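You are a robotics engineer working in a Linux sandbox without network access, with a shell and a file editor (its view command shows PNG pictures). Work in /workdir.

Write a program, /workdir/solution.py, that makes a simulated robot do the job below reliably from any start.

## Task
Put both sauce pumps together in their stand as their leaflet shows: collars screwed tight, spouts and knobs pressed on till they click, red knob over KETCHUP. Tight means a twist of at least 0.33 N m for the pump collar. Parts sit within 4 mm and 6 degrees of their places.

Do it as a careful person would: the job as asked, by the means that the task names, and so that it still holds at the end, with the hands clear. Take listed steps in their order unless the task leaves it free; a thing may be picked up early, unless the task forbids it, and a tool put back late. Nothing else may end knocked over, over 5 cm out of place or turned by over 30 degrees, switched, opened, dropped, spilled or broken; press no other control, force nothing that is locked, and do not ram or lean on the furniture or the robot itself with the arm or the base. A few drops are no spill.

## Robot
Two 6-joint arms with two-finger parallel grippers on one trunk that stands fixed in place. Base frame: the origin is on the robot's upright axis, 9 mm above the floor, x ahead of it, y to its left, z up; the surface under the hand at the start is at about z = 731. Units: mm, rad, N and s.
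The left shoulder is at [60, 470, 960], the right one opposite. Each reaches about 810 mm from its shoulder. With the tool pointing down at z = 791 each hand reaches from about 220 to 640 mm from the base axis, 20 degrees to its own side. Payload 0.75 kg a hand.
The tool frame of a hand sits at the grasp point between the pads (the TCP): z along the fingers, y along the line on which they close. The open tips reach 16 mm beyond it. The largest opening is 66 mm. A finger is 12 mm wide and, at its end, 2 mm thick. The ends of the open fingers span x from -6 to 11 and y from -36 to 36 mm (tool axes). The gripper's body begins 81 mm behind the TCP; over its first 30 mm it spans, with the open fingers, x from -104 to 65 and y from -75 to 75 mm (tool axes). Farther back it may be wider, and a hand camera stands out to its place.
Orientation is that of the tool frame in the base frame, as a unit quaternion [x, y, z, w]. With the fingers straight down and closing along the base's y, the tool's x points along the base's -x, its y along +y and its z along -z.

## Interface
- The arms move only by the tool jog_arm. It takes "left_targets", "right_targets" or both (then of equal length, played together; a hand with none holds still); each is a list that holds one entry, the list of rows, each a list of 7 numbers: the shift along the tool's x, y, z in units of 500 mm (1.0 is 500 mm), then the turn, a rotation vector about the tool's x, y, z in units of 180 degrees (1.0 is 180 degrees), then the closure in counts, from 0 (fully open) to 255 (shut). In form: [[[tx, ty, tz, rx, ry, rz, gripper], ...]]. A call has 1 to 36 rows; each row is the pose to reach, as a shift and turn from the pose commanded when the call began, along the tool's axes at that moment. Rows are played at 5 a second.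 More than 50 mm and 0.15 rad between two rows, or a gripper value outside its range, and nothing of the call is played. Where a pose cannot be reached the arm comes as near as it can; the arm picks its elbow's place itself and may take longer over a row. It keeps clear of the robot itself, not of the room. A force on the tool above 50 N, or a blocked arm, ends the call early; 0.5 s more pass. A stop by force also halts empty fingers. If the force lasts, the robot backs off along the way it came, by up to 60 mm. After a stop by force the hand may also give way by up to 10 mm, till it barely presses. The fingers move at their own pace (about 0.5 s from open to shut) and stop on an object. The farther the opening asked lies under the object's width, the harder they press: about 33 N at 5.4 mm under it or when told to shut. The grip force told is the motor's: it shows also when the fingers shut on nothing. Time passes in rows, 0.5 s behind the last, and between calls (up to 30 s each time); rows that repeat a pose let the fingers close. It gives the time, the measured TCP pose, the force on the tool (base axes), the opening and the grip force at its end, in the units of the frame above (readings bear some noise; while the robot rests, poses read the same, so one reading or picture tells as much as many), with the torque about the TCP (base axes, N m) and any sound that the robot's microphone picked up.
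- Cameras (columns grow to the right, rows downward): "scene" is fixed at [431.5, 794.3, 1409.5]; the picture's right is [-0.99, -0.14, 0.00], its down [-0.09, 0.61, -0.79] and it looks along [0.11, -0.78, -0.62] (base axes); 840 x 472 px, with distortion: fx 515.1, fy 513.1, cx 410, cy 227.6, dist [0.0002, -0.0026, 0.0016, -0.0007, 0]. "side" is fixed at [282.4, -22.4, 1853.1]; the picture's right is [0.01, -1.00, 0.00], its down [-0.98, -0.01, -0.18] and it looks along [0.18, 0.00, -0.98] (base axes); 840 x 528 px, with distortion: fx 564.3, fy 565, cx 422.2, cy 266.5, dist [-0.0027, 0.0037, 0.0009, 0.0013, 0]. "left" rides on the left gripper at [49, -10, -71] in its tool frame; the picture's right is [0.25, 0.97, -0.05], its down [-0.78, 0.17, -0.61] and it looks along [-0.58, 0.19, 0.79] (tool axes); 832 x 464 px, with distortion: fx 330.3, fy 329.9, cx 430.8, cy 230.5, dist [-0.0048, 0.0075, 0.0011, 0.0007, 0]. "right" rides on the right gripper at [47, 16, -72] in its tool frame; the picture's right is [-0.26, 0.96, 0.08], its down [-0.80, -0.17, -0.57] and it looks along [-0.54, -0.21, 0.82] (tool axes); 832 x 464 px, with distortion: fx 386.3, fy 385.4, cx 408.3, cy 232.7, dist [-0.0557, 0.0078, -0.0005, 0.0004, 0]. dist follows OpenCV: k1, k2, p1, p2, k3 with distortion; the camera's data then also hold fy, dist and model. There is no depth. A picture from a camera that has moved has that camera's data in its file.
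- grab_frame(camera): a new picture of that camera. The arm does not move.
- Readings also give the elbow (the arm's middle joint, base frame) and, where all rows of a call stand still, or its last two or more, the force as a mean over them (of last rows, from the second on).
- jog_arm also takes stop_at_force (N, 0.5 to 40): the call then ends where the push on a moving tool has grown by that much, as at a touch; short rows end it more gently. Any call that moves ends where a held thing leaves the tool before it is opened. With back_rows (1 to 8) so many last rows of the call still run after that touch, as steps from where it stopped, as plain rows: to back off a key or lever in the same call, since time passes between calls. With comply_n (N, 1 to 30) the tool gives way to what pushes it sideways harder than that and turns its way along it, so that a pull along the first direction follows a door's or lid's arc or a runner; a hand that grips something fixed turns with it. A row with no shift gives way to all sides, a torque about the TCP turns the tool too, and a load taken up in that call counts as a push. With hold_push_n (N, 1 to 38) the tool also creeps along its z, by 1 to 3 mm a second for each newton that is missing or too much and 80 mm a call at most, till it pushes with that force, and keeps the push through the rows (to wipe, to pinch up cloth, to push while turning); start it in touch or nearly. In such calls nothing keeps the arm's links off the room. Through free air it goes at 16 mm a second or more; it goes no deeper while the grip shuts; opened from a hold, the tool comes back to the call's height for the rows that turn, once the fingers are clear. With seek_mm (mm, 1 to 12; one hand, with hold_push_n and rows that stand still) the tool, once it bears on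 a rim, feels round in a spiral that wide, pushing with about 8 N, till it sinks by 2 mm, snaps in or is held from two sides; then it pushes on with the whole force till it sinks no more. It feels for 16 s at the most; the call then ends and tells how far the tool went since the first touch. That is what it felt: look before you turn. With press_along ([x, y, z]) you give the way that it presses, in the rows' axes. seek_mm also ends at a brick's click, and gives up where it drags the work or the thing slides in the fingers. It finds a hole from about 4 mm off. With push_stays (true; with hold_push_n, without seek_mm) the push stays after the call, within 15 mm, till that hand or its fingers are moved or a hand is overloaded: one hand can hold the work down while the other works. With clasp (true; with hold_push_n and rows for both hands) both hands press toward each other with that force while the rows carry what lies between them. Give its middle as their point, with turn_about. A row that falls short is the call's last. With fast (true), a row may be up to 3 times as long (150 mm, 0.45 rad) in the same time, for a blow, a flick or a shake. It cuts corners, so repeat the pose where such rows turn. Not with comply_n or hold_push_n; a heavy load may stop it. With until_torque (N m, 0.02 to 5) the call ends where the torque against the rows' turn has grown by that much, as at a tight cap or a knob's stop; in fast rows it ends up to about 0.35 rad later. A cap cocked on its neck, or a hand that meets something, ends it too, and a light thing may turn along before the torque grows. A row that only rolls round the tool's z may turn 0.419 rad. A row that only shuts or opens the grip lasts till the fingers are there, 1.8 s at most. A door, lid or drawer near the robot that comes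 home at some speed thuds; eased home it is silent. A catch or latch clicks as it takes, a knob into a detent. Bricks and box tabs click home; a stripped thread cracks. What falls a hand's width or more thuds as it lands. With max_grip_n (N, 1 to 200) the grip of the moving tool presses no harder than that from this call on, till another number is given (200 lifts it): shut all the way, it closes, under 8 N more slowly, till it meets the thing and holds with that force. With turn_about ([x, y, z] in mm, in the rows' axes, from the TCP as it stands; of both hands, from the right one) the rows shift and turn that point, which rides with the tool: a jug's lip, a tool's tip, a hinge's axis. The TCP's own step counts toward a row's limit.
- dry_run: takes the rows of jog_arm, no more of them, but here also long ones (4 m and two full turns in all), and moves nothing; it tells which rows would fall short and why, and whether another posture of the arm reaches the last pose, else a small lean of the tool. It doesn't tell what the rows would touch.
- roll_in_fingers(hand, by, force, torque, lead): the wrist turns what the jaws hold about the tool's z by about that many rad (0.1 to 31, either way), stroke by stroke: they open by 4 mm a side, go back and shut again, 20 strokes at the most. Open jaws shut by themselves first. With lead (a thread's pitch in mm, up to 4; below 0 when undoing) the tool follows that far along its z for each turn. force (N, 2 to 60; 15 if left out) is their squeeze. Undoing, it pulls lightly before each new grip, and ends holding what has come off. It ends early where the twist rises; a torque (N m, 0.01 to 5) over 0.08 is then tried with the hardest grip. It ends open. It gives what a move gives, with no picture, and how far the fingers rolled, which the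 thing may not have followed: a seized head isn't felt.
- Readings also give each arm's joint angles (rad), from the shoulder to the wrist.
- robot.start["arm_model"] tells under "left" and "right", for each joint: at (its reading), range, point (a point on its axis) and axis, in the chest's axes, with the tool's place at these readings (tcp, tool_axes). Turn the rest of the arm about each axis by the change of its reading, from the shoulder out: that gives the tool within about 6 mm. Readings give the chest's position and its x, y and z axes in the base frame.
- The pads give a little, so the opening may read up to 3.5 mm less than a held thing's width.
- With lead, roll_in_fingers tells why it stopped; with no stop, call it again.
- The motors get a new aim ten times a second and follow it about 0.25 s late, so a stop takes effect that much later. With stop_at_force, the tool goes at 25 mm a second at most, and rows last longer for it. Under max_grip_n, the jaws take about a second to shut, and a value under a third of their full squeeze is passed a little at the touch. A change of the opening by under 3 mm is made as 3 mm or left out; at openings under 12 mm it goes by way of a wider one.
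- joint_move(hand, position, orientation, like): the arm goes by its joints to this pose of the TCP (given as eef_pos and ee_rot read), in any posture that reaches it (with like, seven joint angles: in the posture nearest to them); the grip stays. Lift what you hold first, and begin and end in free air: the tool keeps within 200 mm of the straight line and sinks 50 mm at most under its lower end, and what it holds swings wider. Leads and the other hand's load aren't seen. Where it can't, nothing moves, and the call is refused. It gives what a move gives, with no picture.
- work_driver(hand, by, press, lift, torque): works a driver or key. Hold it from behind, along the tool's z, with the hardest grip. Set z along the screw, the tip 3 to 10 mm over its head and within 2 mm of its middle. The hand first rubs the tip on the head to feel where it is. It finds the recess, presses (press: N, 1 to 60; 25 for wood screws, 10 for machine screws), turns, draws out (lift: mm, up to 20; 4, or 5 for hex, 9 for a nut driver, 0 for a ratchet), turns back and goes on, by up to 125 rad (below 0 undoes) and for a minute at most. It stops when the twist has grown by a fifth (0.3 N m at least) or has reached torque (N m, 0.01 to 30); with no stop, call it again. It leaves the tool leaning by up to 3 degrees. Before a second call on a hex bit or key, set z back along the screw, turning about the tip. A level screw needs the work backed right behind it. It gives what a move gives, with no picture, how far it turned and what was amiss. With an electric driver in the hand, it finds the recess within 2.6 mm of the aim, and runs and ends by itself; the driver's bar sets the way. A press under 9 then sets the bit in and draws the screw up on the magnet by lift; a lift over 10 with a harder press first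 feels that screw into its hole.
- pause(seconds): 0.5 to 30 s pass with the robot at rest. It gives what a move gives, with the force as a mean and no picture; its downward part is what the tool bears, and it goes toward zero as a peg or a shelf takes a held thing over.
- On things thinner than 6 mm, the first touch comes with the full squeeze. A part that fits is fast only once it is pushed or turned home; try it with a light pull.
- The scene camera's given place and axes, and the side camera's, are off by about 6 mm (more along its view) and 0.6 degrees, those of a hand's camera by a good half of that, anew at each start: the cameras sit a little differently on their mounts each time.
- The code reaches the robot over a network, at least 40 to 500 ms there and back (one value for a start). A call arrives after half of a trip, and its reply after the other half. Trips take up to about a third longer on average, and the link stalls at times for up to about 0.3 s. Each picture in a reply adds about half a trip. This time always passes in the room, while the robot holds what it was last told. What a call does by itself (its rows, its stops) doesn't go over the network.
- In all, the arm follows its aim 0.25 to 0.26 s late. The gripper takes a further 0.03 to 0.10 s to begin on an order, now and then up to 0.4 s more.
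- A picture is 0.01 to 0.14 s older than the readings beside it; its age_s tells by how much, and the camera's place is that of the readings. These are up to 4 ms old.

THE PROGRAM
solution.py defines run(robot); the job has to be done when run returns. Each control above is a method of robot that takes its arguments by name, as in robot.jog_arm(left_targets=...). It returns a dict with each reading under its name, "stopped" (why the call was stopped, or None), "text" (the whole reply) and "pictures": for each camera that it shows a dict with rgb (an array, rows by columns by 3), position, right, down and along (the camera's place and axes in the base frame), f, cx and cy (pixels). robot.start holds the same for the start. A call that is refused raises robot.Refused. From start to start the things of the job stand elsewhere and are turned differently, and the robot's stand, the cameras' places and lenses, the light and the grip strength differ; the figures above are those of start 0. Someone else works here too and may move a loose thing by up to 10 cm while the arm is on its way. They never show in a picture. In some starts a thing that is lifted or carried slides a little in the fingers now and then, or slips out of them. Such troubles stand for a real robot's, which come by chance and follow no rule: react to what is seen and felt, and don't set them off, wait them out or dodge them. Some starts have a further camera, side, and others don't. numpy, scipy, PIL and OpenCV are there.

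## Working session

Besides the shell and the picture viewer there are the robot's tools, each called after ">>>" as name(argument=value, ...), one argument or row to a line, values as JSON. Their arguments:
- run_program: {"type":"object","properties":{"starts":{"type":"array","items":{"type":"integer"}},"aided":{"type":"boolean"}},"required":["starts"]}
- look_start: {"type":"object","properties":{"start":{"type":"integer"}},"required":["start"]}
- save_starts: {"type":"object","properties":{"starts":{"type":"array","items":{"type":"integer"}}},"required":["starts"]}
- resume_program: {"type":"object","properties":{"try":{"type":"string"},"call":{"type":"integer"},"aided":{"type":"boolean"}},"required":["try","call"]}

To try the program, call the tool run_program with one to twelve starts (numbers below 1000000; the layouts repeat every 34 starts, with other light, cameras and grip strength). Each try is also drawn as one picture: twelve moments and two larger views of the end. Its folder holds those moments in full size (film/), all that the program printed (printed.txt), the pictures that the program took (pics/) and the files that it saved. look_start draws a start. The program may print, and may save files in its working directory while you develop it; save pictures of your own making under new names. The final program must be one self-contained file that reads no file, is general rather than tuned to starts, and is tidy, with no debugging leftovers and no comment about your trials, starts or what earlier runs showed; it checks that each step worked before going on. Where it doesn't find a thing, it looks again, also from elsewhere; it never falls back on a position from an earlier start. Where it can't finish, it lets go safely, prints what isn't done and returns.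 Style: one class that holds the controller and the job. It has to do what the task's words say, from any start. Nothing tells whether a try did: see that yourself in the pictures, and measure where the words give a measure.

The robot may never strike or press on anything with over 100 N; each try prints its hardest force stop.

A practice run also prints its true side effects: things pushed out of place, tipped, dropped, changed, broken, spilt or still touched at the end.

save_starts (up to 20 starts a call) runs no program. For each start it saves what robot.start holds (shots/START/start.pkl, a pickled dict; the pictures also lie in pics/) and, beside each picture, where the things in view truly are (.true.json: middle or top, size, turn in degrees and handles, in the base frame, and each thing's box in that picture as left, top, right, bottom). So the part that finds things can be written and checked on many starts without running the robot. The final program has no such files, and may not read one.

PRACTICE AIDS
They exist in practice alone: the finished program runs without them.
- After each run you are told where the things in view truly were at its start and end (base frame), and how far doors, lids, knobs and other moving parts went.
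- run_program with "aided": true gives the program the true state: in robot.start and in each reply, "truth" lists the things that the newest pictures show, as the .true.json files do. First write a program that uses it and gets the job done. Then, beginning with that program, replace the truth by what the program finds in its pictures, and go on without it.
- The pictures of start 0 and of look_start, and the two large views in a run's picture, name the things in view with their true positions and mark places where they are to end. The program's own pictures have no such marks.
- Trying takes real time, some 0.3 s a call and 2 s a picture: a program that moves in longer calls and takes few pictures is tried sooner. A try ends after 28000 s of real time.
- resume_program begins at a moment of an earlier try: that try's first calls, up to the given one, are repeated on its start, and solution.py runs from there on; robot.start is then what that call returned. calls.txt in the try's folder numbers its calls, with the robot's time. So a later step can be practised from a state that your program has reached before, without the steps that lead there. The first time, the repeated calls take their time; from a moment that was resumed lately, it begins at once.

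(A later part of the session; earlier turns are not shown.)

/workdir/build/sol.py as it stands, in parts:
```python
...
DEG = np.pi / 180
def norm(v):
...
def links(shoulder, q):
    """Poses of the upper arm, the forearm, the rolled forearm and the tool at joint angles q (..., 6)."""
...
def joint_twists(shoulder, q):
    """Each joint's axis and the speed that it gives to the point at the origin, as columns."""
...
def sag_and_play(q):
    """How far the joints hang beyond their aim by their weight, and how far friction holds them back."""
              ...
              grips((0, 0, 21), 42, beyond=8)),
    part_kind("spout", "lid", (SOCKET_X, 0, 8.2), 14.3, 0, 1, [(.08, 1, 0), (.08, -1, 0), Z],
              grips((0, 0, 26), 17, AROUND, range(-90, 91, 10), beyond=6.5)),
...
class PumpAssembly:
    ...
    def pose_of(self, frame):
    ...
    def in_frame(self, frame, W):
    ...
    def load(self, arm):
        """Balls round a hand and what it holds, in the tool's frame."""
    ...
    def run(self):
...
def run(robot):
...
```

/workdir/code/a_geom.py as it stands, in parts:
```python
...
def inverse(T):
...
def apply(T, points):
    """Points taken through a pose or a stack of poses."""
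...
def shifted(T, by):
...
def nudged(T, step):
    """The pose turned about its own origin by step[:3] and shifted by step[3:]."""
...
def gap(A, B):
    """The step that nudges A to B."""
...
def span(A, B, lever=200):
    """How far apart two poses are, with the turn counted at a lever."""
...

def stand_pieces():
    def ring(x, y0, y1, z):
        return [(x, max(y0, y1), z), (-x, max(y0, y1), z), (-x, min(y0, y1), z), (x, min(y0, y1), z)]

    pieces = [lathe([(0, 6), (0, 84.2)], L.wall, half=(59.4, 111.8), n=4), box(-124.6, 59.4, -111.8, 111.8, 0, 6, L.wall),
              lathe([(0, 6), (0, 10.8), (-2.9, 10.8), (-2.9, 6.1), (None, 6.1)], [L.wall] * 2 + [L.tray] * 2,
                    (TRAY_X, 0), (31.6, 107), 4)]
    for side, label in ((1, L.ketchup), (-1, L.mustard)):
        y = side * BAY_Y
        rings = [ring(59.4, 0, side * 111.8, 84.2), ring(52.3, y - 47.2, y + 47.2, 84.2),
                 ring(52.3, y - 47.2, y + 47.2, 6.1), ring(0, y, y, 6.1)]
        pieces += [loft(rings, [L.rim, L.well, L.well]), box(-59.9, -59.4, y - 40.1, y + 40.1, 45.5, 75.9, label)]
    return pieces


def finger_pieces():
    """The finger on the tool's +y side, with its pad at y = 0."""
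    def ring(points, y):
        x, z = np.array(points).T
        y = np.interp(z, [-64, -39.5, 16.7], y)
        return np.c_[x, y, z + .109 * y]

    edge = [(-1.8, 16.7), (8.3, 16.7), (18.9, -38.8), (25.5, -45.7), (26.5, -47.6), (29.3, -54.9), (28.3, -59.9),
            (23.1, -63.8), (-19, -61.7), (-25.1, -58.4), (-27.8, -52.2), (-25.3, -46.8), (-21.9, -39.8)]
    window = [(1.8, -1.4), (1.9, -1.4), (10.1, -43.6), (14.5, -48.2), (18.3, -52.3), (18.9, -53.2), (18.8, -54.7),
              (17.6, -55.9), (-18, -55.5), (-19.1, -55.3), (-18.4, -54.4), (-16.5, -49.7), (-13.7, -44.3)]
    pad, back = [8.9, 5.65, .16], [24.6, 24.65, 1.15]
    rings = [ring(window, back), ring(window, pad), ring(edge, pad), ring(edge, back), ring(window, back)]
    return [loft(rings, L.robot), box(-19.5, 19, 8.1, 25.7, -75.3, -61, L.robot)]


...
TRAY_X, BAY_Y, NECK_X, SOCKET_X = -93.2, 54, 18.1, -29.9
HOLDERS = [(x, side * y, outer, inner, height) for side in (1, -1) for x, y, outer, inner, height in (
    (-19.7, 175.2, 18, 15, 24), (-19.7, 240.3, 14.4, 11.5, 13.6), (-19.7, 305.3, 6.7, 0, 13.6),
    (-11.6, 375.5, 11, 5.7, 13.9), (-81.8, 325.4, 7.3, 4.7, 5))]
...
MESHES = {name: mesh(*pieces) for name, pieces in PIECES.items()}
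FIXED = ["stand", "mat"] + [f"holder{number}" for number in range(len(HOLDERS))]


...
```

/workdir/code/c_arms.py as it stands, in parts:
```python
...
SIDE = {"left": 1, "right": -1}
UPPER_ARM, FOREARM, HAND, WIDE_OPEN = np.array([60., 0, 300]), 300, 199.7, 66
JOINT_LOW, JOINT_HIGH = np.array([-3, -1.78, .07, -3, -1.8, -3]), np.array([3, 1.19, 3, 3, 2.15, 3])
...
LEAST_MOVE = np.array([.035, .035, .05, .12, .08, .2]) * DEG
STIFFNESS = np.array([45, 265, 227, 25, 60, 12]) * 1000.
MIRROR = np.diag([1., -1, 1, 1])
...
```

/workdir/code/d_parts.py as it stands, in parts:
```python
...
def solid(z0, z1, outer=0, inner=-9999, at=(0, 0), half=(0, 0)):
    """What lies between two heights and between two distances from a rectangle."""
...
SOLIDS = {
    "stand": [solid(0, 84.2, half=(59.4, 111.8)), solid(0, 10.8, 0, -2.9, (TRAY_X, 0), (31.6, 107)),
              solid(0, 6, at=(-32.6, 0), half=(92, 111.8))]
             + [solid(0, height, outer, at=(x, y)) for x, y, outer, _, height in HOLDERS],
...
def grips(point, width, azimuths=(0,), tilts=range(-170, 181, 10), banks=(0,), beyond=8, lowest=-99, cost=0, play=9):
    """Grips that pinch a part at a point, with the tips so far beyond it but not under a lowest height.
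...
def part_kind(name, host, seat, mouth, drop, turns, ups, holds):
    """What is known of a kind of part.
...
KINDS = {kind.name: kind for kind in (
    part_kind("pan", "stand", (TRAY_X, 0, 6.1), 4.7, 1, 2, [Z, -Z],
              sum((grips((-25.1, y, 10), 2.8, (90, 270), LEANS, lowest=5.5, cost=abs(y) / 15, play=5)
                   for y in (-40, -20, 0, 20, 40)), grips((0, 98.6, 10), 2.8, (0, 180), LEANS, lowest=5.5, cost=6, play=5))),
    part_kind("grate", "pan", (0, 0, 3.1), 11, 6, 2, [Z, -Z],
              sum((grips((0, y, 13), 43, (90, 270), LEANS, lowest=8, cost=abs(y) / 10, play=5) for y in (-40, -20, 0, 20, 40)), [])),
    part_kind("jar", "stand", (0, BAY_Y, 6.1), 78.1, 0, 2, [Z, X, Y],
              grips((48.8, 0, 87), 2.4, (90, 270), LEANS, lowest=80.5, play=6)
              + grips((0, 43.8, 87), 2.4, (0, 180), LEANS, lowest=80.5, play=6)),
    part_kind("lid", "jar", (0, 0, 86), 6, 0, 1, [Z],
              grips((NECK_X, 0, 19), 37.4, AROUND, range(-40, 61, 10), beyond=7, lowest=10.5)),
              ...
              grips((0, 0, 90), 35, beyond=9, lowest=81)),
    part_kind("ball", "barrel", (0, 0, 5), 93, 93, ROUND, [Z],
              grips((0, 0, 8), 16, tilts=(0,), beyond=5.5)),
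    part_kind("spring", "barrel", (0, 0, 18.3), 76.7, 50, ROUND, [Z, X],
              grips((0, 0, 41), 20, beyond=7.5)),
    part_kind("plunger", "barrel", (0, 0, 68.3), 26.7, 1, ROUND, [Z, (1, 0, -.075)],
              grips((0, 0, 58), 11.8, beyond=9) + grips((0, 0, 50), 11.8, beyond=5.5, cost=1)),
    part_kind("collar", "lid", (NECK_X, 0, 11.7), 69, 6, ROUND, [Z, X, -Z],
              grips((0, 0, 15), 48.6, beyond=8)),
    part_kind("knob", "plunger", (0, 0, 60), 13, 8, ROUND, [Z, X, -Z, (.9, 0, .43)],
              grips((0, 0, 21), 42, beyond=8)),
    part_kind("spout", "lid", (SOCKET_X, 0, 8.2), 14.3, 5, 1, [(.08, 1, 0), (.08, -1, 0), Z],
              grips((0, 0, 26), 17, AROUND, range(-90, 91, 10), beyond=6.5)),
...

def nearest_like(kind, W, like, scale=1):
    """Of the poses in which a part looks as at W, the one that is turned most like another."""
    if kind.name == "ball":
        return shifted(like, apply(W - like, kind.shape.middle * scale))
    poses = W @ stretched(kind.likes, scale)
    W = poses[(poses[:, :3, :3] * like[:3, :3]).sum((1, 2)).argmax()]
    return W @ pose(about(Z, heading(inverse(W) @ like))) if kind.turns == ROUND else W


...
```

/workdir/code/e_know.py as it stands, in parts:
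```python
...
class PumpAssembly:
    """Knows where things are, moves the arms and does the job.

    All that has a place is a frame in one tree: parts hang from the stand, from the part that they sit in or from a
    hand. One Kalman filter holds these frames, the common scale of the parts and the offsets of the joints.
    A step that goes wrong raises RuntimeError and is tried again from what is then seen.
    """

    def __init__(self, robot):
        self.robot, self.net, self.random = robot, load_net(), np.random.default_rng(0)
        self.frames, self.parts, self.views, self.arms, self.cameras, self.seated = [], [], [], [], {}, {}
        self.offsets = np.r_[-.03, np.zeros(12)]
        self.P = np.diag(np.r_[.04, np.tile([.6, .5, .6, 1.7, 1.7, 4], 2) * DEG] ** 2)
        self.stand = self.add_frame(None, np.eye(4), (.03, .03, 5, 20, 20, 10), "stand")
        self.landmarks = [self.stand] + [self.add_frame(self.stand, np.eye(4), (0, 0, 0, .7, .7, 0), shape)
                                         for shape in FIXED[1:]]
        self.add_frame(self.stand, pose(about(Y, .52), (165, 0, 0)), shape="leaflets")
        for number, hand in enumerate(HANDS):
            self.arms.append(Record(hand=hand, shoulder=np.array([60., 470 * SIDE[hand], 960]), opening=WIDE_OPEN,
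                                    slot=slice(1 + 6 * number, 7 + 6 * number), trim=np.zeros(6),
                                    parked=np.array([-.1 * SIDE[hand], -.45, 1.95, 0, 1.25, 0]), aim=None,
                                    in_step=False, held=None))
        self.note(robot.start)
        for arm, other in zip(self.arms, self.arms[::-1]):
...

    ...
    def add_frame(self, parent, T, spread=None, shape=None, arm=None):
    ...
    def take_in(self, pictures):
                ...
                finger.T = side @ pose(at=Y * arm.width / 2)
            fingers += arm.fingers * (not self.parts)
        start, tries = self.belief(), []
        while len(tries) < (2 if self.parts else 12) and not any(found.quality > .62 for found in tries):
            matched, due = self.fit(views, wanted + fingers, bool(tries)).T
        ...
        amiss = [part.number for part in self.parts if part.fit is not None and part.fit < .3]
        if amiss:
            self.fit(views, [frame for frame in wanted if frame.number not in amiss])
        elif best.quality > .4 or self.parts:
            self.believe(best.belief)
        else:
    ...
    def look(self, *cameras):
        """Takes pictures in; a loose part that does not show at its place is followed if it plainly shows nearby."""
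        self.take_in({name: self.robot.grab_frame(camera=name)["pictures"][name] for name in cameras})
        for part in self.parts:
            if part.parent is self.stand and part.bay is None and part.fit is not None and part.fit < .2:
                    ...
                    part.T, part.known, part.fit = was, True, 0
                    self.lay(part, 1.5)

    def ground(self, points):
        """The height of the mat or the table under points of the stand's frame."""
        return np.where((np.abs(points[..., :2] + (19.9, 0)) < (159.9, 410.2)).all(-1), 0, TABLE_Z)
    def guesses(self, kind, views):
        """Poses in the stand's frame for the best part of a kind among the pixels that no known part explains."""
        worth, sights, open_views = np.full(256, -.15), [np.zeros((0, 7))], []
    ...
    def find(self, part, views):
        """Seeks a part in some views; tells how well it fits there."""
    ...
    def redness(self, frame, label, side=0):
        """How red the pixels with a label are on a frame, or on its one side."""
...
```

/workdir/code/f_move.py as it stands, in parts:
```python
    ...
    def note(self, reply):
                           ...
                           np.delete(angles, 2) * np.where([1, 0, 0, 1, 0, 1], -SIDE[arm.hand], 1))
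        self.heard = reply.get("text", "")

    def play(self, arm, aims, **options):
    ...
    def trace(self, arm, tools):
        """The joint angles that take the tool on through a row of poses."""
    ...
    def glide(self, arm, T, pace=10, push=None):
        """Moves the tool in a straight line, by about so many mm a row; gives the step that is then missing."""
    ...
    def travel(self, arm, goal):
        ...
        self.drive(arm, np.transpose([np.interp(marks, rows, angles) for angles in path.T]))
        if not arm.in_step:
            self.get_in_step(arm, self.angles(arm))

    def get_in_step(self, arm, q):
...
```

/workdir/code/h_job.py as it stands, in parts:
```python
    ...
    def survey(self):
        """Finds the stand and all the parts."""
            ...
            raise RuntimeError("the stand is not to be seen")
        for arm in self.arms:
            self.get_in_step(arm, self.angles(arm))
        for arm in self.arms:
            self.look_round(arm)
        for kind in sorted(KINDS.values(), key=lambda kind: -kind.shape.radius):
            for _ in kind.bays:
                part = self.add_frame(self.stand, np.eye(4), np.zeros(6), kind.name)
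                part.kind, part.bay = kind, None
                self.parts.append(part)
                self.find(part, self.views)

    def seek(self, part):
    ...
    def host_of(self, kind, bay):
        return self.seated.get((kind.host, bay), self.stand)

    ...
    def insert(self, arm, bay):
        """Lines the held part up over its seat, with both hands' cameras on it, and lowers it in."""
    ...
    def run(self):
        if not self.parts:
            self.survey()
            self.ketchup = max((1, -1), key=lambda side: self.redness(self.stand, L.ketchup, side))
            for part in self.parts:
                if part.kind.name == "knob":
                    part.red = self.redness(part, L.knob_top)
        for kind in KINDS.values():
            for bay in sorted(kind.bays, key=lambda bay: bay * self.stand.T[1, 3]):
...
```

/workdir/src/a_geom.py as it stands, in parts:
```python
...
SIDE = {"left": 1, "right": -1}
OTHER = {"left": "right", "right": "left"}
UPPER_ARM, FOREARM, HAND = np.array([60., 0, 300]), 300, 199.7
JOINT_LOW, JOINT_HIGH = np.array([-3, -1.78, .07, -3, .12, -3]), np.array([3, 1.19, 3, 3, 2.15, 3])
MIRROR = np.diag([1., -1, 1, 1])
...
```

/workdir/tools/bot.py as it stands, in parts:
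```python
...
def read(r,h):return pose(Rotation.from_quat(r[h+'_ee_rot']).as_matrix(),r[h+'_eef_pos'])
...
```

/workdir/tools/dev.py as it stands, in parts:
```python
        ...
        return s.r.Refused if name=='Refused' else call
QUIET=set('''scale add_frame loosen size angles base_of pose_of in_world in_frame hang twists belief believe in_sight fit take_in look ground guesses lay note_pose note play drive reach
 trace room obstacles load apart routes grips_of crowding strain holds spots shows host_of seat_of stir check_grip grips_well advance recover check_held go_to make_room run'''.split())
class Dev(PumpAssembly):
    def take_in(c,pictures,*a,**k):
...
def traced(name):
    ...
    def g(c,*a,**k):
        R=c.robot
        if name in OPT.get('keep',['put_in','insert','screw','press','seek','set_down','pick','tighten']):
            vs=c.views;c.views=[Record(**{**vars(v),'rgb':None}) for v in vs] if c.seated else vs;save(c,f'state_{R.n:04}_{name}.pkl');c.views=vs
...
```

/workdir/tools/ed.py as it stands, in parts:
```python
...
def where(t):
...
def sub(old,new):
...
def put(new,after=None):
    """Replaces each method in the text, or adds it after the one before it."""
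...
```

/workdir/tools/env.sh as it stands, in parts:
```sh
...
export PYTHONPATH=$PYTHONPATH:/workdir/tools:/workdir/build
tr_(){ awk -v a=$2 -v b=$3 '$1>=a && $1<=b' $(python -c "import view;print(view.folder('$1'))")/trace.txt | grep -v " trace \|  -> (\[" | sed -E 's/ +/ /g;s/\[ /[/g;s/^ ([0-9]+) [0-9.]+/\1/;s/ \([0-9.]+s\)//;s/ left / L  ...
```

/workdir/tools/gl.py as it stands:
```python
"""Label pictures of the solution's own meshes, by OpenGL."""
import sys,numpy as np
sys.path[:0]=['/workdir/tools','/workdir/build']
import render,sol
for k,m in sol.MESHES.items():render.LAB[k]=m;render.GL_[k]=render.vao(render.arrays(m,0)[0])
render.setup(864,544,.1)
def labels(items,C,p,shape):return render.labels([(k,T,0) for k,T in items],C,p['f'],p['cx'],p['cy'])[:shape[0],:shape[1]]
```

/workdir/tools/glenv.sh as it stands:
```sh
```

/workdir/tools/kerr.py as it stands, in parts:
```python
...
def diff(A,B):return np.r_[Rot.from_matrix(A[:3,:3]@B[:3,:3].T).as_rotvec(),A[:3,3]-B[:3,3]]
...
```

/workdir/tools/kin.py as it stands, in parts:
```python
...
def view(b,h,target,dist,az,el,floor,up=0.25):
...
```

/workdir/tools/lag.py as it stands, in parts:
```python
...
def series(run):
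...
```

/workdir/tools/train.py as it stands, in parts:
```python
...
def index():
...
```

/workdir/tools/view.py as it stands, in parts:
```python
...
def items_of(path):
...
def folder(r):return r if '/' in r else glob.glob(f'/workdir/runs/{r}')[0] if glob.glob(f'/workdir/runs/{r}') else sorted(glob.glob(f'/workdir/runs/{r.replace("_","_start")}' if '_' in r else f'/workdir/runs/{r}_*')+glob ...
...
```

```bash
cd /workdir && . tools/env.sh && python - <<'E'
import lag,re,collections,numpy as np
from sol import *
T=collections.Counter();ex={}
for run in('016_18','016_4','016_29','016_20'):
    S=lag.series(run)
    for s in S:
        for l in s.text.split('\n'):
            if not re.match(r'(time|left_|right_|chest)',l):t=re.sub(r'-?\d+(\.\d+)?','#',l).replace('left','H').replace('right','H')[:300];T[t]+=1;ex.setdefault(t,[]).append(f'{run[4:]}:{s.n}')
for t,n in T.most_common(20):print(n,repr(t),*ex[t][:4])
E
python tools/lag.py 016_18 69 135 r | cut -c1-150
```

```text
1639 "H joints allow a turn about the tool's z of: [#, #]" 18:3 18:5 18:7 18:9
59 'stops so far: #, the hardest at # N' 4:1001 4:1002 4:1004 4:1007
3 'heard: thud' 4:735 29:277 29:311
3 'stopped in row # (H hand): the force on the tool passed its limit at # N (the readings are from after the stop); the commanded pose is now the measured one' 4:1001 4:1030 4:1059
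1 'stopped in row # (H hand): the held thing H the tool; the commanded pose is now the measured one' 18:144
1 'stopped in row # (H hand): the torque grew by the amount asked; the commanded pose is now the measured one' 20:645
69 6 moved [-0.45 -6.37  2.87 -1.58  3.03  1.4 ] res [ 0.02 -0.05  0.27  0.66 -0.39 -0.82] q [0.6  1.58 0.4 ]
81 10 moved [ -1.7   -4.17 -10.15  -8.05  20.12  45.69] res [-0.02 -0.01  0.26  0.06  0.06 -0.39] q [0.53 1.4  0.75]
105 10 moved [-18.23  19.37 -31.67 -12.45  11.82  25.95] res [ 0.14 -0.28  0.27 -0.28  0.22 -0.18] q [0.86 0.85 0.96]
107 5 moved [ 0.03  3.45 -0.94 -0.1  -2.51  1.07] res [ 0.   -0.21  0.29 -0.39  0.04  0.07] q [0.92 0.83 0.91]
109 4 moved [-0.03  2.29 -1.38 -0.02 -0.91  0.03] res [-0.   -0.28  0.46 -0.   -0.1   0.  ] q [0.96 0.81 0.9 ]
110 2 moved [ 0.01  0.02  0.    0.19 -0.42 -0.08] res [ 0.   -0.    0.    0.11 -0.52  0.11] q [0.96 0.81 0.89]
111 6 moved [ 0.04 -1.78 -2.35 -0.15  4.79  0.02] res [ 0.   -0.27  1.43 -0.26 -0.84  0.  ] q [0.93 0.76 0.97]
114 11 moved [ 18.2   -7.24   0.94 -16.06  11.63  39.59] res [ 0.3  -1.78  0.48 -0.3  -0.03 -0.08] q [0.81 0.78 1.17]
118 3 moved [-0.04  0.56  1.3  -0.58 -1.83  0.96] res [-0.    0.24 -0.25  0.07  0.15 -0.21] q [0.82 0.8  1.14]
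119 2 moved [ 0.01 -0.22  0.73 -0.24 -0.35  0.1 ] res [ 0.    0.14  0.31 -0.09 -0.15 -0.05] q [0.81 0.82 1.14]
120 2 moved [ 0.04 -0.   -0.51 -0.16  0.68  0.1 ] res [ 0.    0.   -0.14 -0.38  0.48  0.06] q [0.81 0.81 1.15]
121 2 moved [-0.01 -0.29  0.75  0.16 -0.78 -0.06] res [-0.   -0.06  0.51 -0.09 -0.15 -0.24] q [0.81 0.82 1.14]
124 5 moved [-0.06  0.17  1.29 -0.39 -1.75  0.5 ] res [-0.23 -0.09  0.34 -0.45 -0.27 -0.11] q [0.81 0.84 1.1 ]
125 12 moved [ 0.06  3.61  6.6  -1.85 -9.74  3.75] res [ 0.06  0.02 -0.13 -0.39 -0.06 -0.04] q [0.87 0.96 0.93]
126 3 moved [ 0.   -0.01 -0.01  0.    0.01 -0.01] res [ 0. -0. -0. -0.  0. -0.] q [0.87 0.96 0.94]
127 3 moved [-0.01 -0.2   0.45 -0.08 -0.43  0.03] res [-0.   -1.01  0.09 -0.89 -0.57  0.  ] q [0.87 0.97 0.93]
130 2 moved [ 0.01  0.01  0.03  0.76  0.35 -0.03] res [ 0.    0.    0.    0.12 -0.02 -0.  ] q [0.87 0.97 0.93]
131 6 moved [ 0.48 -4.42  0.51  0.73  4.22 -0.78] res [-0.05 -0.05  1.03 -0.11  0.08  0.05] q [0.79 0.98 1.01]
```

```bash
cd /workdir && . tools/env.sh; cat > tools/sumup.py <<'E'
"""python tools/sumup.py RUN.. : calls and seconds per part, troubles"""
import sys,re,view
for run in sys.argv[1:]:
    L=[l for l in open(view.folder(run)+'/trace.txt')];marks=[];o=[]
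    for l in L:
        w=l.split()
        if len(w)<3 or not w[0].isdigit():continue
        if w[2] in('put_in','screw','inspect'):marks.append([int(w[0]),float(w[1]),(w[3] if w[2]=='put_in' else w[2])[:4],[]])
        elif marks and w[2]=='xx' and (not marks[-1][3] or marks[-1][3][-1][0]!=w[0]):marks[-1][3].append((w[0],re.sub(r"RuntimeError|the |[()'\"]",'',' '.join(w[4:]))[:50]))
        elif marks and w[2] in('set_down','seek'):marks[-1][2]+={'set_down':'*','seek':'?'}[w[2]]
        end=[int(w[0]),float(w[1])]
    print(run,f'[{end[0]} calls {end[1]:.0f}s]',' '.join(f"{a[2]}@{a[0]}"+''.join(f' <{n} {t}>' for n,t in a[3][:4])+(f' +{len(a[3])-4}' if len(a[3])>4 else '') for a in marks))
E
python tools/sumup.py 016_4 016_20 016_29; tr_ 016_20 440 456 190; tr_ 016_29 336 343 190
```

```text
016_4 [1082 calls 2434s] pan@18 grat@56 jar@81 jar@114 lid*@141 <146 way to lid is blocked> lid@188 barr@213 barr@242 ball@267 ball@298 spri@322 <358 spring does not go in> spri@385 plun@424 plun@452 coll@490 scre@533 coll@707 scre@738 knob***@937 <967 knob does not go in> <997 knob does not click> <1001 right arm was stopped: stopped in row 6 right hand> <1026 knob does not click> +4
016_20 [645 calls 956s] pan@18 grat@44 jar*@68 jar@107 lid*?@143 lid@211 barr@241 barr@277 ball@303 ball@337 spri@367 spri@397 plun@428 plun@457 coll@484 scre@539 <645 right arm was stopped: stopped in row 14 right han>
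016_29 [625 calls 1020s] pan@18 grat?@47 <50 grate has moved> jar@86 jar@112 lid@139 lid@167 barr@198 barr@225 ball@251 ball@280 spri@314 spri@339 <342 way to spring is blocked> plun@373 plun@398 coll***@425 <469 collar does not go in> <503 collar does not go in> <539 collar does not go in> <587 collar does not go in> +1
441 look R L stand 0.71 pan23:0.29 plu33:0.57 held [604.3 -42. 888.4] tilt 0.8 yaw 38.6
442 glide R [602.3 -41. 940.6] t40 a40 err [0.3 0.6 -1.2] [0.1 0.3 -0. ] F [13. 10.4 0. ] Mz -0.04 w 10.0
443 glide R [602.3 -41. 940.6] t40 a40 err [0.2 0. -0.9] [-0.1 -0.1 0.1] F [13.5 9.8 -0.5] Mz -0.06 w 10.0
445 look R L stand 0.70 pan23:0.23 spo32:0.57 plu33:0.57 held [603.9 -39.6 875.4] tilt 0.4 yaw 39.1
446 glide R [602.6 -40.7 931. ] t40 a39 err [0.4 -0.3 2.7] [-0. -0.2 -0.1] F [-3.3 -2.9 2.6] Mz 0.07 w 10.0
447 glide R [602.6 -40.8 940.6] t40 a39 err [0. 0.2 0.1] [0.2 -0. 0. ] F [7.5 7. -1.6] Mz 0.04 w 10.0
449 look R L stand 0.69 pan23:0.26 bar29:0.10 plu33:0.55 held [603.4 -39.1 876.7] tilt 0.3 yaw 39.1
450 glide R [602.6 -40.8 931. ] t40 a39 err [0.6 0.2 0.8] [0.2 -0.3 0. ] F [0.3 1.4 3.3] Mz 0.05 w 10.0
451 glide R [602.6 -40.7 912. ] t40 a39 err [2. 1.2 9.9] [0.7 -1. 0. ] F [-0.8 -0.9 5.3] Mz -0.01 w 10.0
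451 -> False
453 look R L stand 0.68 pan23:0.23 bar29:0.55 plu33:0.49 held [606.4 -37.2 855.8] tilt 0.7 yaw 38.9
453 let_go R barrel#29
454 open_to R 28.77 -> 28.9
455 glide R [593.4 -49.5 958.8] t41 a39 err [0.4 -0. -0.3] [0. -0.2 0.1] F [9.1 8.1 -0.2] Mz 0.02 w 28.9
336 open_to R 35.70 -> 36.0
337 glide R [553.5 9.7 925.2] t51 a65 err [-0.3 0.2 0.1] [-0.2 -0.2 0.1] F [10.3 7.4 -3.6] Mz -0.04 w 36.0
339 look R L stand 0.69 pan23:0.35 plu33:0.00
339 find plunger#33 0.00 [495.2 327.8 744.7] tilt 0.0 yaw 130.1 
339 -> [0. 0. 0. 0. 0. 0.]
339 put_in spring 1
339 choose spring 1 -> spring#37 
339 plan spring#37 [555.5 132.8 840.8] t180 a-13 4 -> {cost=1.24 arm=left grip=36 spot=None} 
339 pick L spring#37 36
340 travel L [428.2 254.4 837.7] t10 a-23 err [0.9 0.1 0.1] 
341 look L stand 0.71 gra24:0.51 spr37:0.77
342 glide L [429.4 253.2 808.9] t10 a-22 err [-3.2 2.2 -2.4] [0.2 0.6 0.2] F [-4. 3.7 2.3] Mz -0.06 w 36.0
342 -> False
342 xx pick RuntimeError('the way to the spring is blocked')
342 choose spring 1 -> spring#37 
342 plan spring#37 [555.5 132.8 840.8] t180 a-14 6 -> {cost=1.24 arm=left grip=36 spot=None} 
342 pick L spring#37 36
343 travel L [426.3 254.4 837.1] t10 a-37 err [-1.1 -0.3 -0.7] 
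```

```bash
cd /workdir && . tools/env.sh && cat > tools/seats.py <<'E'
import view,sys,glob,dev,numpy as np
from sol import *
for run,n in [a.split(':') for a in sys.argv[1:]]:
    d=view.folder(run);C=[c for c in view.items_of(d+'/calls.pkl') if c[3].get('truth')];c=dev.load([f for f in sorted(glob.glob(d+'/state_*')) if int(f.split('state_')[1][:4])<=int(n)][-1])
    t0=C[0][3]['truth'];T=[t for x in C if x[0]<=int(n) for t in x[3]['truth']];s=np.mean([t['size'][0]/200 for t in T if 'pan' in t['name']]);o={}
    mat=np.median([t['foot_top_z'][0] for x in C[:8] for t in x[3]['truth']])
    for t in T[-64:]:
        if norm(np.array(t['centre'][:2])-c.pose_of(c.stand)[:2,3]+[25,0])<100:o.setdefault(t['name'].split()[-1],[]).append((np.r_[t['foot_top_z'],t['centre'][2]]-mat)/s)
    print(run,round(s,3),round(c.scale,3),' '.join(f'{k}:{np.mean(v,0)[:2]}' for k,v in o.items()))
    print('   mine',' '.join(f'{k[0][:4]}:{(p.T[:3,3]-p.kind.seat*[1,k[1],1])}/{c.in_frame(c.stand,c.pose_of(p))[2,3]:.1f}' for k,p in c.seated.items() if k[0] not in('ball','spring')))
E
python tools/seats.py 016_4:424 016_20:428 016_29:373
```

```text
016_4 0.95 0.95 pan:[ 8.4 22.1] grate:[11.6 28.4] barrel:[ 33.7 129.5] ball:[34.7 62.1] spring:[42.1 92.6] jar:[  8.4 100. ] lid:[ 93.7 118.9]
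   mine pan:[-1.  -0.8  1.4]/7.5 grat:[-1.3  0.1  0.8]/11.4 jar:[-0.7 -1.2  1.8]/7.9 jar:[0.9 0.5 1.6]/7.7 lid:[ 2.2 -0.5  0.8]/94.7 lid:[1.3 0.1 0.9]/94.7 barr:[-0.5  0.5 -0.3]/34.1 barr:[-0.7 -0.1 -0.2]/34.1
016_20 0.965 0.965 pan:[ 8.3 22.8] grate:[12.4 28. ] barrel:[ 34.2 129.5] ball:[35.2 62.2] spring:[42.5 92.2] jar:[  8.3 100.5] lid:[ 94.3 119.2]
   mine pan:[ 0.1 -2.   2. ]/8.1 grat:[-0.9 -0.8 -0.1]/11.1 jar:[-1.1  1.4  2. ]/8.1 jar:[-1.2 -0.6  1.9]/8.0 lid:[ 0.5 -1.1  0.6]/94.7 lid:[-1.7 -2.5  0.8]/94.8 barr:[-0.5  0.1 -0.3]/34.0 barr:[ 0.6  0.8 -0.2]/34.3
016_29 0.94 0.939 pan:[ 8.5 22.3] grate:[11.7 27.7] barrel:[ 34.  129.8] ball:[36.2 60.6] spring:[42.6 92.6] jar:[  8.5 100. ] lid:[ 94.7 119.1]
   mine pan:[-0.8 -0.1  2. ]/8.1 grat:[-1.2  0.5  0.2]/11.4 jar:[-1.8 -1.1  1.3]/7.4 jar:[ 0.6 -1.2  1.8]/7.9 lid:[2.7 0.  1.2]/94.6 lid:[1.3 1.2 0.7]/94.6 barr:[-0.8  0.1 -0.3]/34.0 barr:[-0.5 -0.6 -0.3]/34.0
```

```bash
cd /workdir && . tools/env.sh && python - <<'E'
import lag,numpy as np
from sol import *
for run in('016_4','016_29','016_20'):
    S=[s for s in lag.series(run) if not s.stopped and s.n<1000]
    tau=[];d=[]
    for s in S:
        T=links(s.sh,s.q)[3];F=np.array(s.F);tau.append(np.r_[np.cross(T[:3,3],F)+np.array(s.M)*1000,F]@joint_twists(s.sh,s.q)/1000);d.append(s.q-s.qa[-1]-sag_and_play(s.q)[0])
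    tau,d=np.array(tau),np.array(d);o=[]
    for j in range(6):
        A=np.c_[tau[:,j],np.ones(len(S))];x=np.linalg.lstsq(A,d[:,j])[0];o.append(f'K{1/x[0]:.0f} off {x[1]/DEG:.2f} sd {np.std(d[:,j]-A@x)/DEG:.2f} max {np.abs(tau[:,j]).max():.1f} med {np.median(np.abs(tau[:,j])):.2f}')
    print(run,*o,sep='\n   ')
E
tail -2 /tmp/train11.log
```

```text
016_4
   K552 off 0.02 sd 0.29 max 3.1 med 0.55
   K248 off -0.49 sd 0.83 max 31.9 med 0.75
   K238 off 0.24 sd 0.53 max 20.3 med 1.60
   K80 off -0.07 sd 0.40 max 3.1 med 0.12
   K-3905 off -0.15 sd 0.39 max 5.4 med 1.46
   K25 off 0.04 sd 0.32 max 0.9 med 0.05
016_29
   K356 off 0.07 sd 0.26 max 2.2 med 0.30
   K238 off -0.18 sd 0.66 max 10.0 med 1.09
   K302 off -0.05 sd 0.38 max 6.1 med 1.61
   K96 off 0.06 sd 0.27 max 1.1 med 0.11
   K1371 off 0.02 sd 0.29 max 3.5 med 1.01
   K21 off -0.01 sd 0.28 max 0.2 med 0.05
016_20
   K491 off 0.01 sd 0.25 max 2.0 med 0.37
   K202 off -0.35 sd 0.79 max 5.8 med 0.85
   K350 off 0.10 sd 0.48 max 4.0 med 1.45
   K657 off 0.02 sd 0.27 max 0.5 med 0.09
   K10586 off -0.05 sd 0.36 max 3.4 med 1.17
   K21 off -0.02 sd 0.30 max 0.2 med 0.03
491 [1.0139 0.7165] 90
995 [1.1034 0.7715] 183
```

```bash
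cd /workdir && . tools/env.sh && python - <<'E'
import lag,numpy as np
from sol import *
S=lag.series('016_4')
for s in S:
    if 989<=s.n<=996 and s.n%2==0 or 1019<=s.n<=1025 and s.n%2 or (abs(s.M[2])>.5 and s.n<760):
        T=links(s.sh,s.q)[3];F=np.array(s.F);tau=np.r_[np.cross(T[:3,3],F)+np.array(s.M)*1000,F]@joint_twists(s.sh,s.q)/1000;d=s.q-s.qa[-1]-sag_and_play(s.q)[0]
        print(s.n,'F',F,'M',s.M,'tau',tau,'d',d/DEG,'K',(tau/d).round())
M=np.array([s.M for r in('016_4','016_29','016_20') for s in lag.series(r) if s.g<250 and s.n<420]);print(np.percentile(np.abs(M),[50,90,99,100],axis=0))
E
```

```text
633 F [-0.1 -6.   1.4] M [-0.07, 0.17, 1.18] tau [-1.92 -1.14 -0.99 -1.13 -0.97 -0.9 ] d [-1.54 -1.54  0.34 -1.11 -1.39 -1.68] K [  71.   42. -170.   59.   40.   31.]
990 F [-1.7  1.3 22.5] M [-0.03, 0.14, 0.06] tau [  1.54 -15.58  -9.55  -1.35  -2.32  -0.02] d [ 0.32 -3.62 -1.78 -1.66 -0.85  0.32] K [274. 247. 308.  47. 157.  -3.]
992 F [-7.4 -7.2 27.8] M [0.18, -0.31, 0.12] tau [  0.09 -19.26 -10.29  -1.85  -1.66  -0.04] d [ 0.29 -4.91 -2.52 -1.92 -1.18  0.12] K [ 19. 225. 234.  55.  80. -17.]
994 F [-8.3 -7.9 34.6] M [0.26, -0.35, -0.02] tau [  0.04 -24.02 -13.07  -2.2   -2.22   0.1 ] d [ 0.2  -6.21 -3.17 -2.26 -1.81  0.17] K [ 13. 222. 236.  56.  70.  31.]
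996 F [ 0.9  3.7 45.1] M [0.15, -0.33, 0.07] tau [  1.49 -31.9  -20.35  -3.15  -5.43  -0.04] d [-0.07 -7.56 -4.76 -2.84 -2.47  0.1 ] K [-1180.   242.   245.    64.   126.   -20.]
1019 F [-3.5 -1.5 22.8] M [-0.08, -0.04, -0.03] tau [  0.91 -15.74  -9.09  -1.44  -1.93  -0.05] d [ 0.41 -3.63 -2.16 -0.92 -0.27 -0.42] K [127. 248. 242.  89. 412.   7.]
1021 F [-4.  -2.  27.8] M [0.03, 0.02, 0.09] tau [  1.04 -19.23 -11.12  -1.65  -2.47  -0.03] d [ 0.65 -4.86 -2.88 -1.48 -0.72  0.06] K [ 92. 227. 221.  64. 198. -31.]
1023 F [ 1.6  4.4 37.2] M [0.01, 0.01, 0.0] tau [  1.43 -26.19 -16.77  -2.34  -4.68   0.01] d [ 0.51 -6.34 -3.78 -1.98 -2.05  0.02] K [161. 237. 254.  68. 131.  37.]
1025 F [-6.8 -7.  41.8] M [0.53, -0.36, 0.26] tau [  0.06 -29.35 -16.67  -2.49  -3.75   0.08] d [ 0.39 -7.62 -3.99 -2.29 -2.76  0.11] K [  9. 221. 239.  62.  78.  44.]
[[0.05 0.06 0.04]
 [0.09 0.1  0.09]
 [0.14 0.14 0.11]
 [0.16 0.16 0.13]]
```

```bash
cd /workdir && . tools/env.sh && grep -n "import\|MESHES" tools/gl.py | head -5; python - <<'E'
from ed import *
import re,glob
# geometry: the floor of the stand
for f in('code/a_geom.py','src/a_geom.py'):
    s=open(f).read();a=s.index('def stand_pieces');b=s.index('def finger_pieces');t=s[a:b].replace('6.1)','8.2)').replace('(0, 6)','(0, 8.1)').replace('0, 6, L.wall','0, 8.1, L.wall').replace('10.8','11.5');open(f,'w').write(s[:a]+t+s[b:])
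sub('solid(0, 10.8, 0, -2.9','solid(0, 11.5, 0, -2.9');sub('solid(0, 6, at=(-32.6','solid(0, 8.1, at=(-32.6')
sub('(TRAY_X, 0, 6.1), 4.7, 1,','(TRAY_X, 0, 8.2), 3.3, 0,');sub('(0, 0, 3.1), 11, 6','(0, 0, 3.3), 10.7, 5');sub('(0, BAY_Y, 6.1), 78.1, 0','(0, BAY_Y, 8.2), 76, 0');sub('(0, 0, 86), 6, 0','(0, 0, 86.3), 6, 0')
sub('(0, 0, 5), 93, 93','(0, 0, 6.7), 91, 91');sub('(0, 0, 18.3), 76.7, 50','(0, 0, 8.3), 86.7, 60');sub('(0, 0, 68.3), 26.7, 1','(0, 0, 58.4), 36.6, 0')
sub('(NECK_X, 0, 11.7), 69, 6','(NECK_X, 0, 12.3), 59, 8');sub('(0, 0, 60), 13, 8','(0, 0, 62), 11, 0');sub('(SOCKET_X, 0, 8.2), 14.3, 5','(SOCKET_X, 0, 8.2), 14.3, 0')
sub('[45, 265, 227, 25, 60, 12]','[65, 240, 235, 58, 78, 30]')
# the mat is the root, the stand is loose
for f in glob.glob('code/[e-h]*.py'):
    s=open(f).read();open(f,'w').write(re.sub(r'self\.stand\b','self.mat',s))
sub('''(.03, .03, 5, 20, 20, 10), "stand")
        self.landmarks = [self.mat] + [self.add_frame(self.mat, np.eye(4), (0, 0, 0, .7, .7, 0), shape)
                                         for shape in FIXED[1:]]''','''(.03, .03, 5, 20, 20, 10), "mat")
        self.stand = self.add_part(STAND, (0, 0, .2, .7, .7, 0))
        self.landmarks = [self.mat] + [self.add_frame(self.mat, np.eye(4), (0, 0, 0, 1.5, 1.5, 0), f"holder{number}")
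                                       for number in range(len(HOLDERS))]''')
sub('''FIXED = ["stand", "mat"] + [f"holder{number}" for number in range(len(HOLDERS))]
''','')
sub('''        self.offsets = np.r_[-.03, np.zeros(12)]''','''        self.offsets, self.clicks, self.surveyed = np.r_[-.03, np.zeros(12)], 0, False''')
sub('parts hang from the stand, from','parts hang from the mat, from');sub("under points of the stand's frame","under points of the mat's frame");sub("Poses in the stand's frame","Poses in the mat's frame")
sub('''

def nearest_like(''','''STAND = part_kind("stand", "mat", (0, 0, 0), 0, 0, 1, [Z], grips((0, 0, 80), 0, tilts=(0,)))


def nearest_like(''')
put('''
    def add_part(self, kind, spread):
        part = self.add_frame(self.mat, np.eye(4), spread, kind.name)
        part.kind, part.bay, part.fit = kind, None, None
        self.parts.append(part)
        return part
''',after='add_frame')
sub('fingers += arm.fingers * (not self.parts)','fingers += arm.fingers * (not self.surveyed)');sub('(2 if self.parts else 12)','(2 if self.surveyed else 12)')
sub('''        if amiss:
            self.fit''','''        if amiss and self.surveyed:
            self.fit''');sub('best.quality > .4 or self.parts:','best.quality > .4 or self.surveyed:')
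sub('''        self.take_in({name: self.robot.grab_frame(camera=name)["pictures"][name] for name in cameras})
        for part in self.parts:''','''        self.take_in({name: self.listen(self.robot.grab_frame(camera=name))["pictures"][name] for name in cameras})
        for part in self.parts * self.surveyed:''')
sub('''        for kind in sorted(KINDS.values(), key=lambda kind: -kind.shape.radius):
            for _ in kind.bays:
                part = self.add_frame(self.mat, np.eye(4), np.zeros(6), kind.name)
                part.kind, part.bay = kind, None
                self.parts.append(part)
                self.find(part, self.views)
''','''        for kind in sorted(KINDS.values(), key=lambda kind: -kind.shape.radius):
            for _ in kind.bays:
                self.find(self.add_part(kind, np.zeros(6)), self.views)
        self.ketchup = max((1, -1), key=lambda side: self.redness(self.stand, L.ketchup, side))
        self.surveyed = True
''')
sub('''        self.lay(part, 1.5)
        return part.fit''','''        self.lay(part, 1.5)
        if part.known and part.kind.name == "knob":
            part.red = self.redness(part, L.knob)
        return part.fit''')
sub('''        if not self.parts:
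            self.survey()
            self.ketchup = max((1, -1), key=lambda side: self.redness(self.mat, L.ketchup, side))
            for part in self.parts:
                if part.kind.name == "knob":
                    part.red = self.redness(part, L.knob_top)
''','''        if not self.surveyed:
            self.survey()
''')
sub('self.seated.get((kind.host, bay), self.mat)','self.seated.get((kind.host, bay), self.stand)')
sub('''        while frame is not self.mat:
            self.P[frame.slot, frame.slot] += np.diag(np.array([.1 * DEG, .1 * DEG, .5 * DEG, .5, .5, .1]) ** 2)
''','''        while frame is not self.mat:
            rocking = .1 * (frame is not self.stand)
            self.P[frame.slot, frame.slot] += np.diag(np.r_[np.array([rocking, rocking, .5]) * DEG, .5, .5, rocking] ** 2)
''')
# moving
sub('''        self.heard = reply.get("text", "")
''','''        self.listen(reply)
''')
put('''
    def listen(self, reply):
        self.clicks += sum(line.startswith("heard") and "click" in line for line in reply.get("text", "").split("\\n"))
        return reply
''',after='note_pose')
put('''
    def play(self, arm, aims):
        """Sets the fingers, then commands the tool through poses."""
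        rows, arm.last_opening = [arm.aim] * (1 + 2 * (arm.opening != arm.last_opening)), arm.opening
        for aim in aims:
            last, step = rows[-1], gap(rows[-1], aim)
            count = int(max(norm(step[:3]) / .14, norm(step[3:]) / 47)) + 1
            rows += [nudged(last, step * (k + 1) / count) for k in range(count)]
        while len(rows) > 1:
            steps = gap(np.eye(4), inverse(arm.aim) @ np.array(rows[1:37]))
            steps = steps[np.cumsum(norm(steps[:, :3]) > 2.9) == 0]
            targets = np.c_[steps[:, 3:] / 500, steps[:, :3] / np.pi, [round(255 - 255 * arm.opening / WIDE_OPEN)] * len(steps)]
            reply = self.robot.jog_arm(**{f"{arm.hand}_targets": [targets.tolist()]}, max_grip_n=arm.squeeze)
            self.note(reply)
            rows = rows[len(steps):]
            arm.aim = rows[0]
            if reply["stopped"]:
                for each in self.arms:
                    each.aim, each.in_step = each.reading, False
                raise RuntimeError(f"the {arm.hand} arm was {reply['stopped']}")

    def drive(self, arm, path, push=None):
        """Takes the joints along a path, making up for sag and friction; in touch, with a push (N) at the tips."""
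        if not arm.in_step:
            self.get_in_step(arm)
        path = np.array(path) - self.offsets[arm.slot]
        (sag, play), steps, ways = sag_and_play(path), np.diff(np.r_[arm.q[None], path], axis=0), [np.zeros(6)]
        moving = np.abs(steps).sum(0) > LEAST_MOVE
        for step in steps:
            ways.append(np.clip(ways[-1] + 2 * step / LEAST_MOVE, -1, 1) * moving)
        aims = path - sag + ways[1:] * play + arm.trim
        if push is not None:
            aims += [np.r_[np.cross(apply(links(arm.shoulder, q)[3], TIPS), push), push] @ joint_twists(arm.shoulder, q)
                     / STIFFNESS for q in path]
        self.play(arm, links(arm.shoulder, np.r_[aims, aims[-1:]])[3])
        if push is None and abs(arm.q[4]) > .15:
            free = span(links(arm.shoulder, path[-1])[3], arm.reading, 100) < 4
            arm.trim = np.clip(.85 * arm.trim + .3 * (path[-1] - arm.q) * moving * free, -.25 * DEG, .25 * DEG)

    def close_in(self, arm, T, within=1., pace=10):
        """Glides and corrects until the tool is within so many mm of the pose; tells whether the way was free."""
        for _ in range(4):
            missing = self.glide(arm, T, pace)
            if norm(missing[3:]) > 7 or norm(missing * [60, 60, 60, 1, 1, .5]) < within:
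                break
        return norm(missing[3:]) < 3.5

    def wiggle(self, arm, T):
        """Presses lightly toward a pose while the tool circles, so that a part slips off a rim and into its hole."""
        angles = np.arange(18) * .8
        circle = np.c_[np.cos(angles), np.sin(angles), 0 * angles] * np.interp(angles, [0, 10, angles[-1]], [1, 3, 0])[:, None]
        self.drive(arm, self.trace(arm, shifted(T, circle)), -Z)

    def open_to(self, arm, opening):
        arm.opening = min(opening, WIDE_OPEN)
        self.play(arm, [])

    def get_in_step(self, arm):
        """An absolute move to where the arm is, after which its commanded pose is known exactly."""
        aim = links(arm.shoulder, arm.q - sag_and_play(arm.q)[0])[3]
        like = np.insert(arm.q * np.where([1, 0, 0, 1, 0, 1], -SIDE[arm.hand], 1), 2, 0)
        self.note(self.robot.joint_move(hand=arm.hand, position=aim[:3, 3].tolist(), like=like.tolist(),
                                        orientation=Rotation.from_matrix(aim[:3, :3]).as_quat().tolist()))
        arm.aim, arm.in_step = aim, True
''')
sub('''        if not arm.in_step:
            self.get_in_step(arm, self.angles(arm))
''','')
sub('''        for arm in self.arms:
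            self.get_in_step(arm, self.angles(arm))
''','')
sub('in_step=False, held=None))','in_step=False, held=None, squeeze=FULL_SQUEEZE, last_opening=WIDE_OPEN))')
sub('UPPER_ARM, FOREARM, HAND, WIDE_OPEN = np.array([60., 0, 300]), 300, 199.7, 66','UPPER_ARM, FOREARM, HAND = np.array([60., 0, 300]), 300, 199.7\nWIDE_OPEN, FULL_SQUEEZE = 66, 200')
E
cat tools/ed.py; tr_ 016_20 539 552 200; tr_ 016_20 634 645 200
```

```text
2:import sys,numpy as np
4:import render,sol
5:for k,m in sol.MESHES.items():render.LAB[k]=m;render.GL_[k]=render.vao(render.arrays(m,0)[0])
import re,glob
def where(t):
    f=[p for p in sorted(glob.glob('/workdir/code/*.py')) if t in open(p).read()];assert len(f)==1,(t[:70],f);return f[0]
def sub(old,new):
    path=where(old);s=open(path).read();assert s.count(old)==1,(s.count(old),old[:60]);open(path,'w').write(s.replace(old,new))
def span_of(name):
    path=where(f'    def {name}(self');s=open(path).read();i=s.index(f'    def {name}(self');m=re.search(r'\n\n(?=    def |    # ---|    @|\ndef |\Z)|\n\Z',s[i:]);return path,s,i,i+m.start()
def put(new,after=None):
    """Replaces each method in the text, or adds it after the one before it."""
    for text in re.split(r'\n\n(?=    def \w+\(self)',new.strip('\n')):
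        name=re.match(r'    def (\w+)',text)[1]
        try:path,s,i,j=span_of(name);s=s[:i]+text+s[j:]
        except AssertionError:path,s,i,j=span_of(after);s=s[:j]+'\n\n'+text+s[j:]
        open(path,'w').write(s);after=name
def drop(name):
    path,s,i,j=span_of(name);open(path,'w').write(s[:i]+s[j+2:])
539 look L R stand 0.60 pan23:0.56 gra24:0.43 plu33:0.25 plu34:0.31 col36:0.64
539 -> [0.1 0.3 1.1 0. -0.7 1.6]
539 screw collar#36
539 widest_swing collar#36
539 -> {arm=right grip=[-1.5 0. 21.2] t40 a0 first=1.12 last=0.08}
539 park left
541 travel L [358. 440.6 1092.1] t22 a-5 err [0.4 -0.1 -0.8] 
542 travel R [600.7 -48.5 907.8] t40 a64 err [-0.1 0.6 -0.1] 
543 look R stand 0.68 spo32:0.33 col36:0.82
544 glide R [605.3 -39.9 879.6] t40 a64 err [1.3 -1. -0.1] [0.1 0. 0.1] F [-5.6 -4.3 1.1] Mz 0.03 w 58.1
545 glide R [605.3 -39.9 879.6] t40 a64 err [0.5 -0.3 -0.8] [-0.2 0.1 0. ] F [6. 4.2 -2.3] Mz -0.04 w 58.1
546 open_to R 0.00 -> 46.2
546 swing R [605.9 -38.6 858.4] -1.05 0.06 [-0. -0. -3.] until_torque=0.40
547 -> (False,-59.85,0.10,[-9.5 -10.5 3.2])
548 open_to R 57.93 -> 58.1
548 swing R [605.9 -38.6 858.4] 1.05 0.09
549 -> (False,60.04,-0.10,[-12.5 -9. 0.2])
550 look R stand 0.47 lid28:0.18 spo32:0.45 col36:0.77
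551 glide R [604.5 -40.2 878.9] t40 a64 err [-1.3 -0.1 -0.8] [-0.1 0.3 0.1] F [7. 5.2 -3.4] Mz -0.06 w 58.1
552 glide R [604.5 -40.2 878.9] t40 a64 err [0.9 0.6 -1.8] [0.3 -0.2 -0.3] F [1.6 0.1 0.2] Mz 0.02 w 58.1
634 open_to R 57.93 -> 58.5
634 swing R [603.6 -40.8 852.6] 1.05 0.09
635 -> (False,59.81,-0.11,[-11.2 -6.6 2.3])
636 look R stand 0.39 lid28:0.11 col36:0.72
637 glide R [601.4 -43.1 873.4] t40 a64 err [1. 0.6 0. ] [-0. 0. -0.2] F [9.7 7. -2.3] Mz -0.07 w 58.5
638 open_to R 0.00 -> 44.8
638 swing R [602. -41.8 852.2] -1.05 0.06 [-0. -0. -3.] until_torque=0.40
639 -> (False,-59.72,0.11,[-1.6 -4.1 2.8])
640 open_to R 57.93 -> 57.7
640 swing R [602. -41.8 852.2] 1.05 0.09
641 -> (False,59.83,-0.07,[-10.4 -6.6 0.5])
642 look R stand 0.40 lid28:0.09 spo32:0.33 col36:0.76
643 glide R [601. -43.2 872.8] t40 a64 err [0. -0.4 -0.3] [-0.1 0.1 0.2] F [12.9 6.5 -1.2] Mz 0.08 w 57.7
644 open_to R 0.00 -> 44.8
644 swing R [601.6 -41.9 851.6] -1.05 0.06 [-0. -0. -3.] until_torque=0.40
645 !! stopped in row 14 (right hand): the torque grew by the amount asked; the commanded pose is now the measured one
645 xx swing RuntimeError('the R arm was stopped: stopped in row 14 (right hand): the torque grew by the amount asked; the commanded pose is now the measured one')
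645 xx screw RuntimeError('the R arm was stopped: stopped in row 14 (right hand): the torque grew by the amount asked; the commanded pose is now the measured one')
645 Traceback (most recent call last):
```

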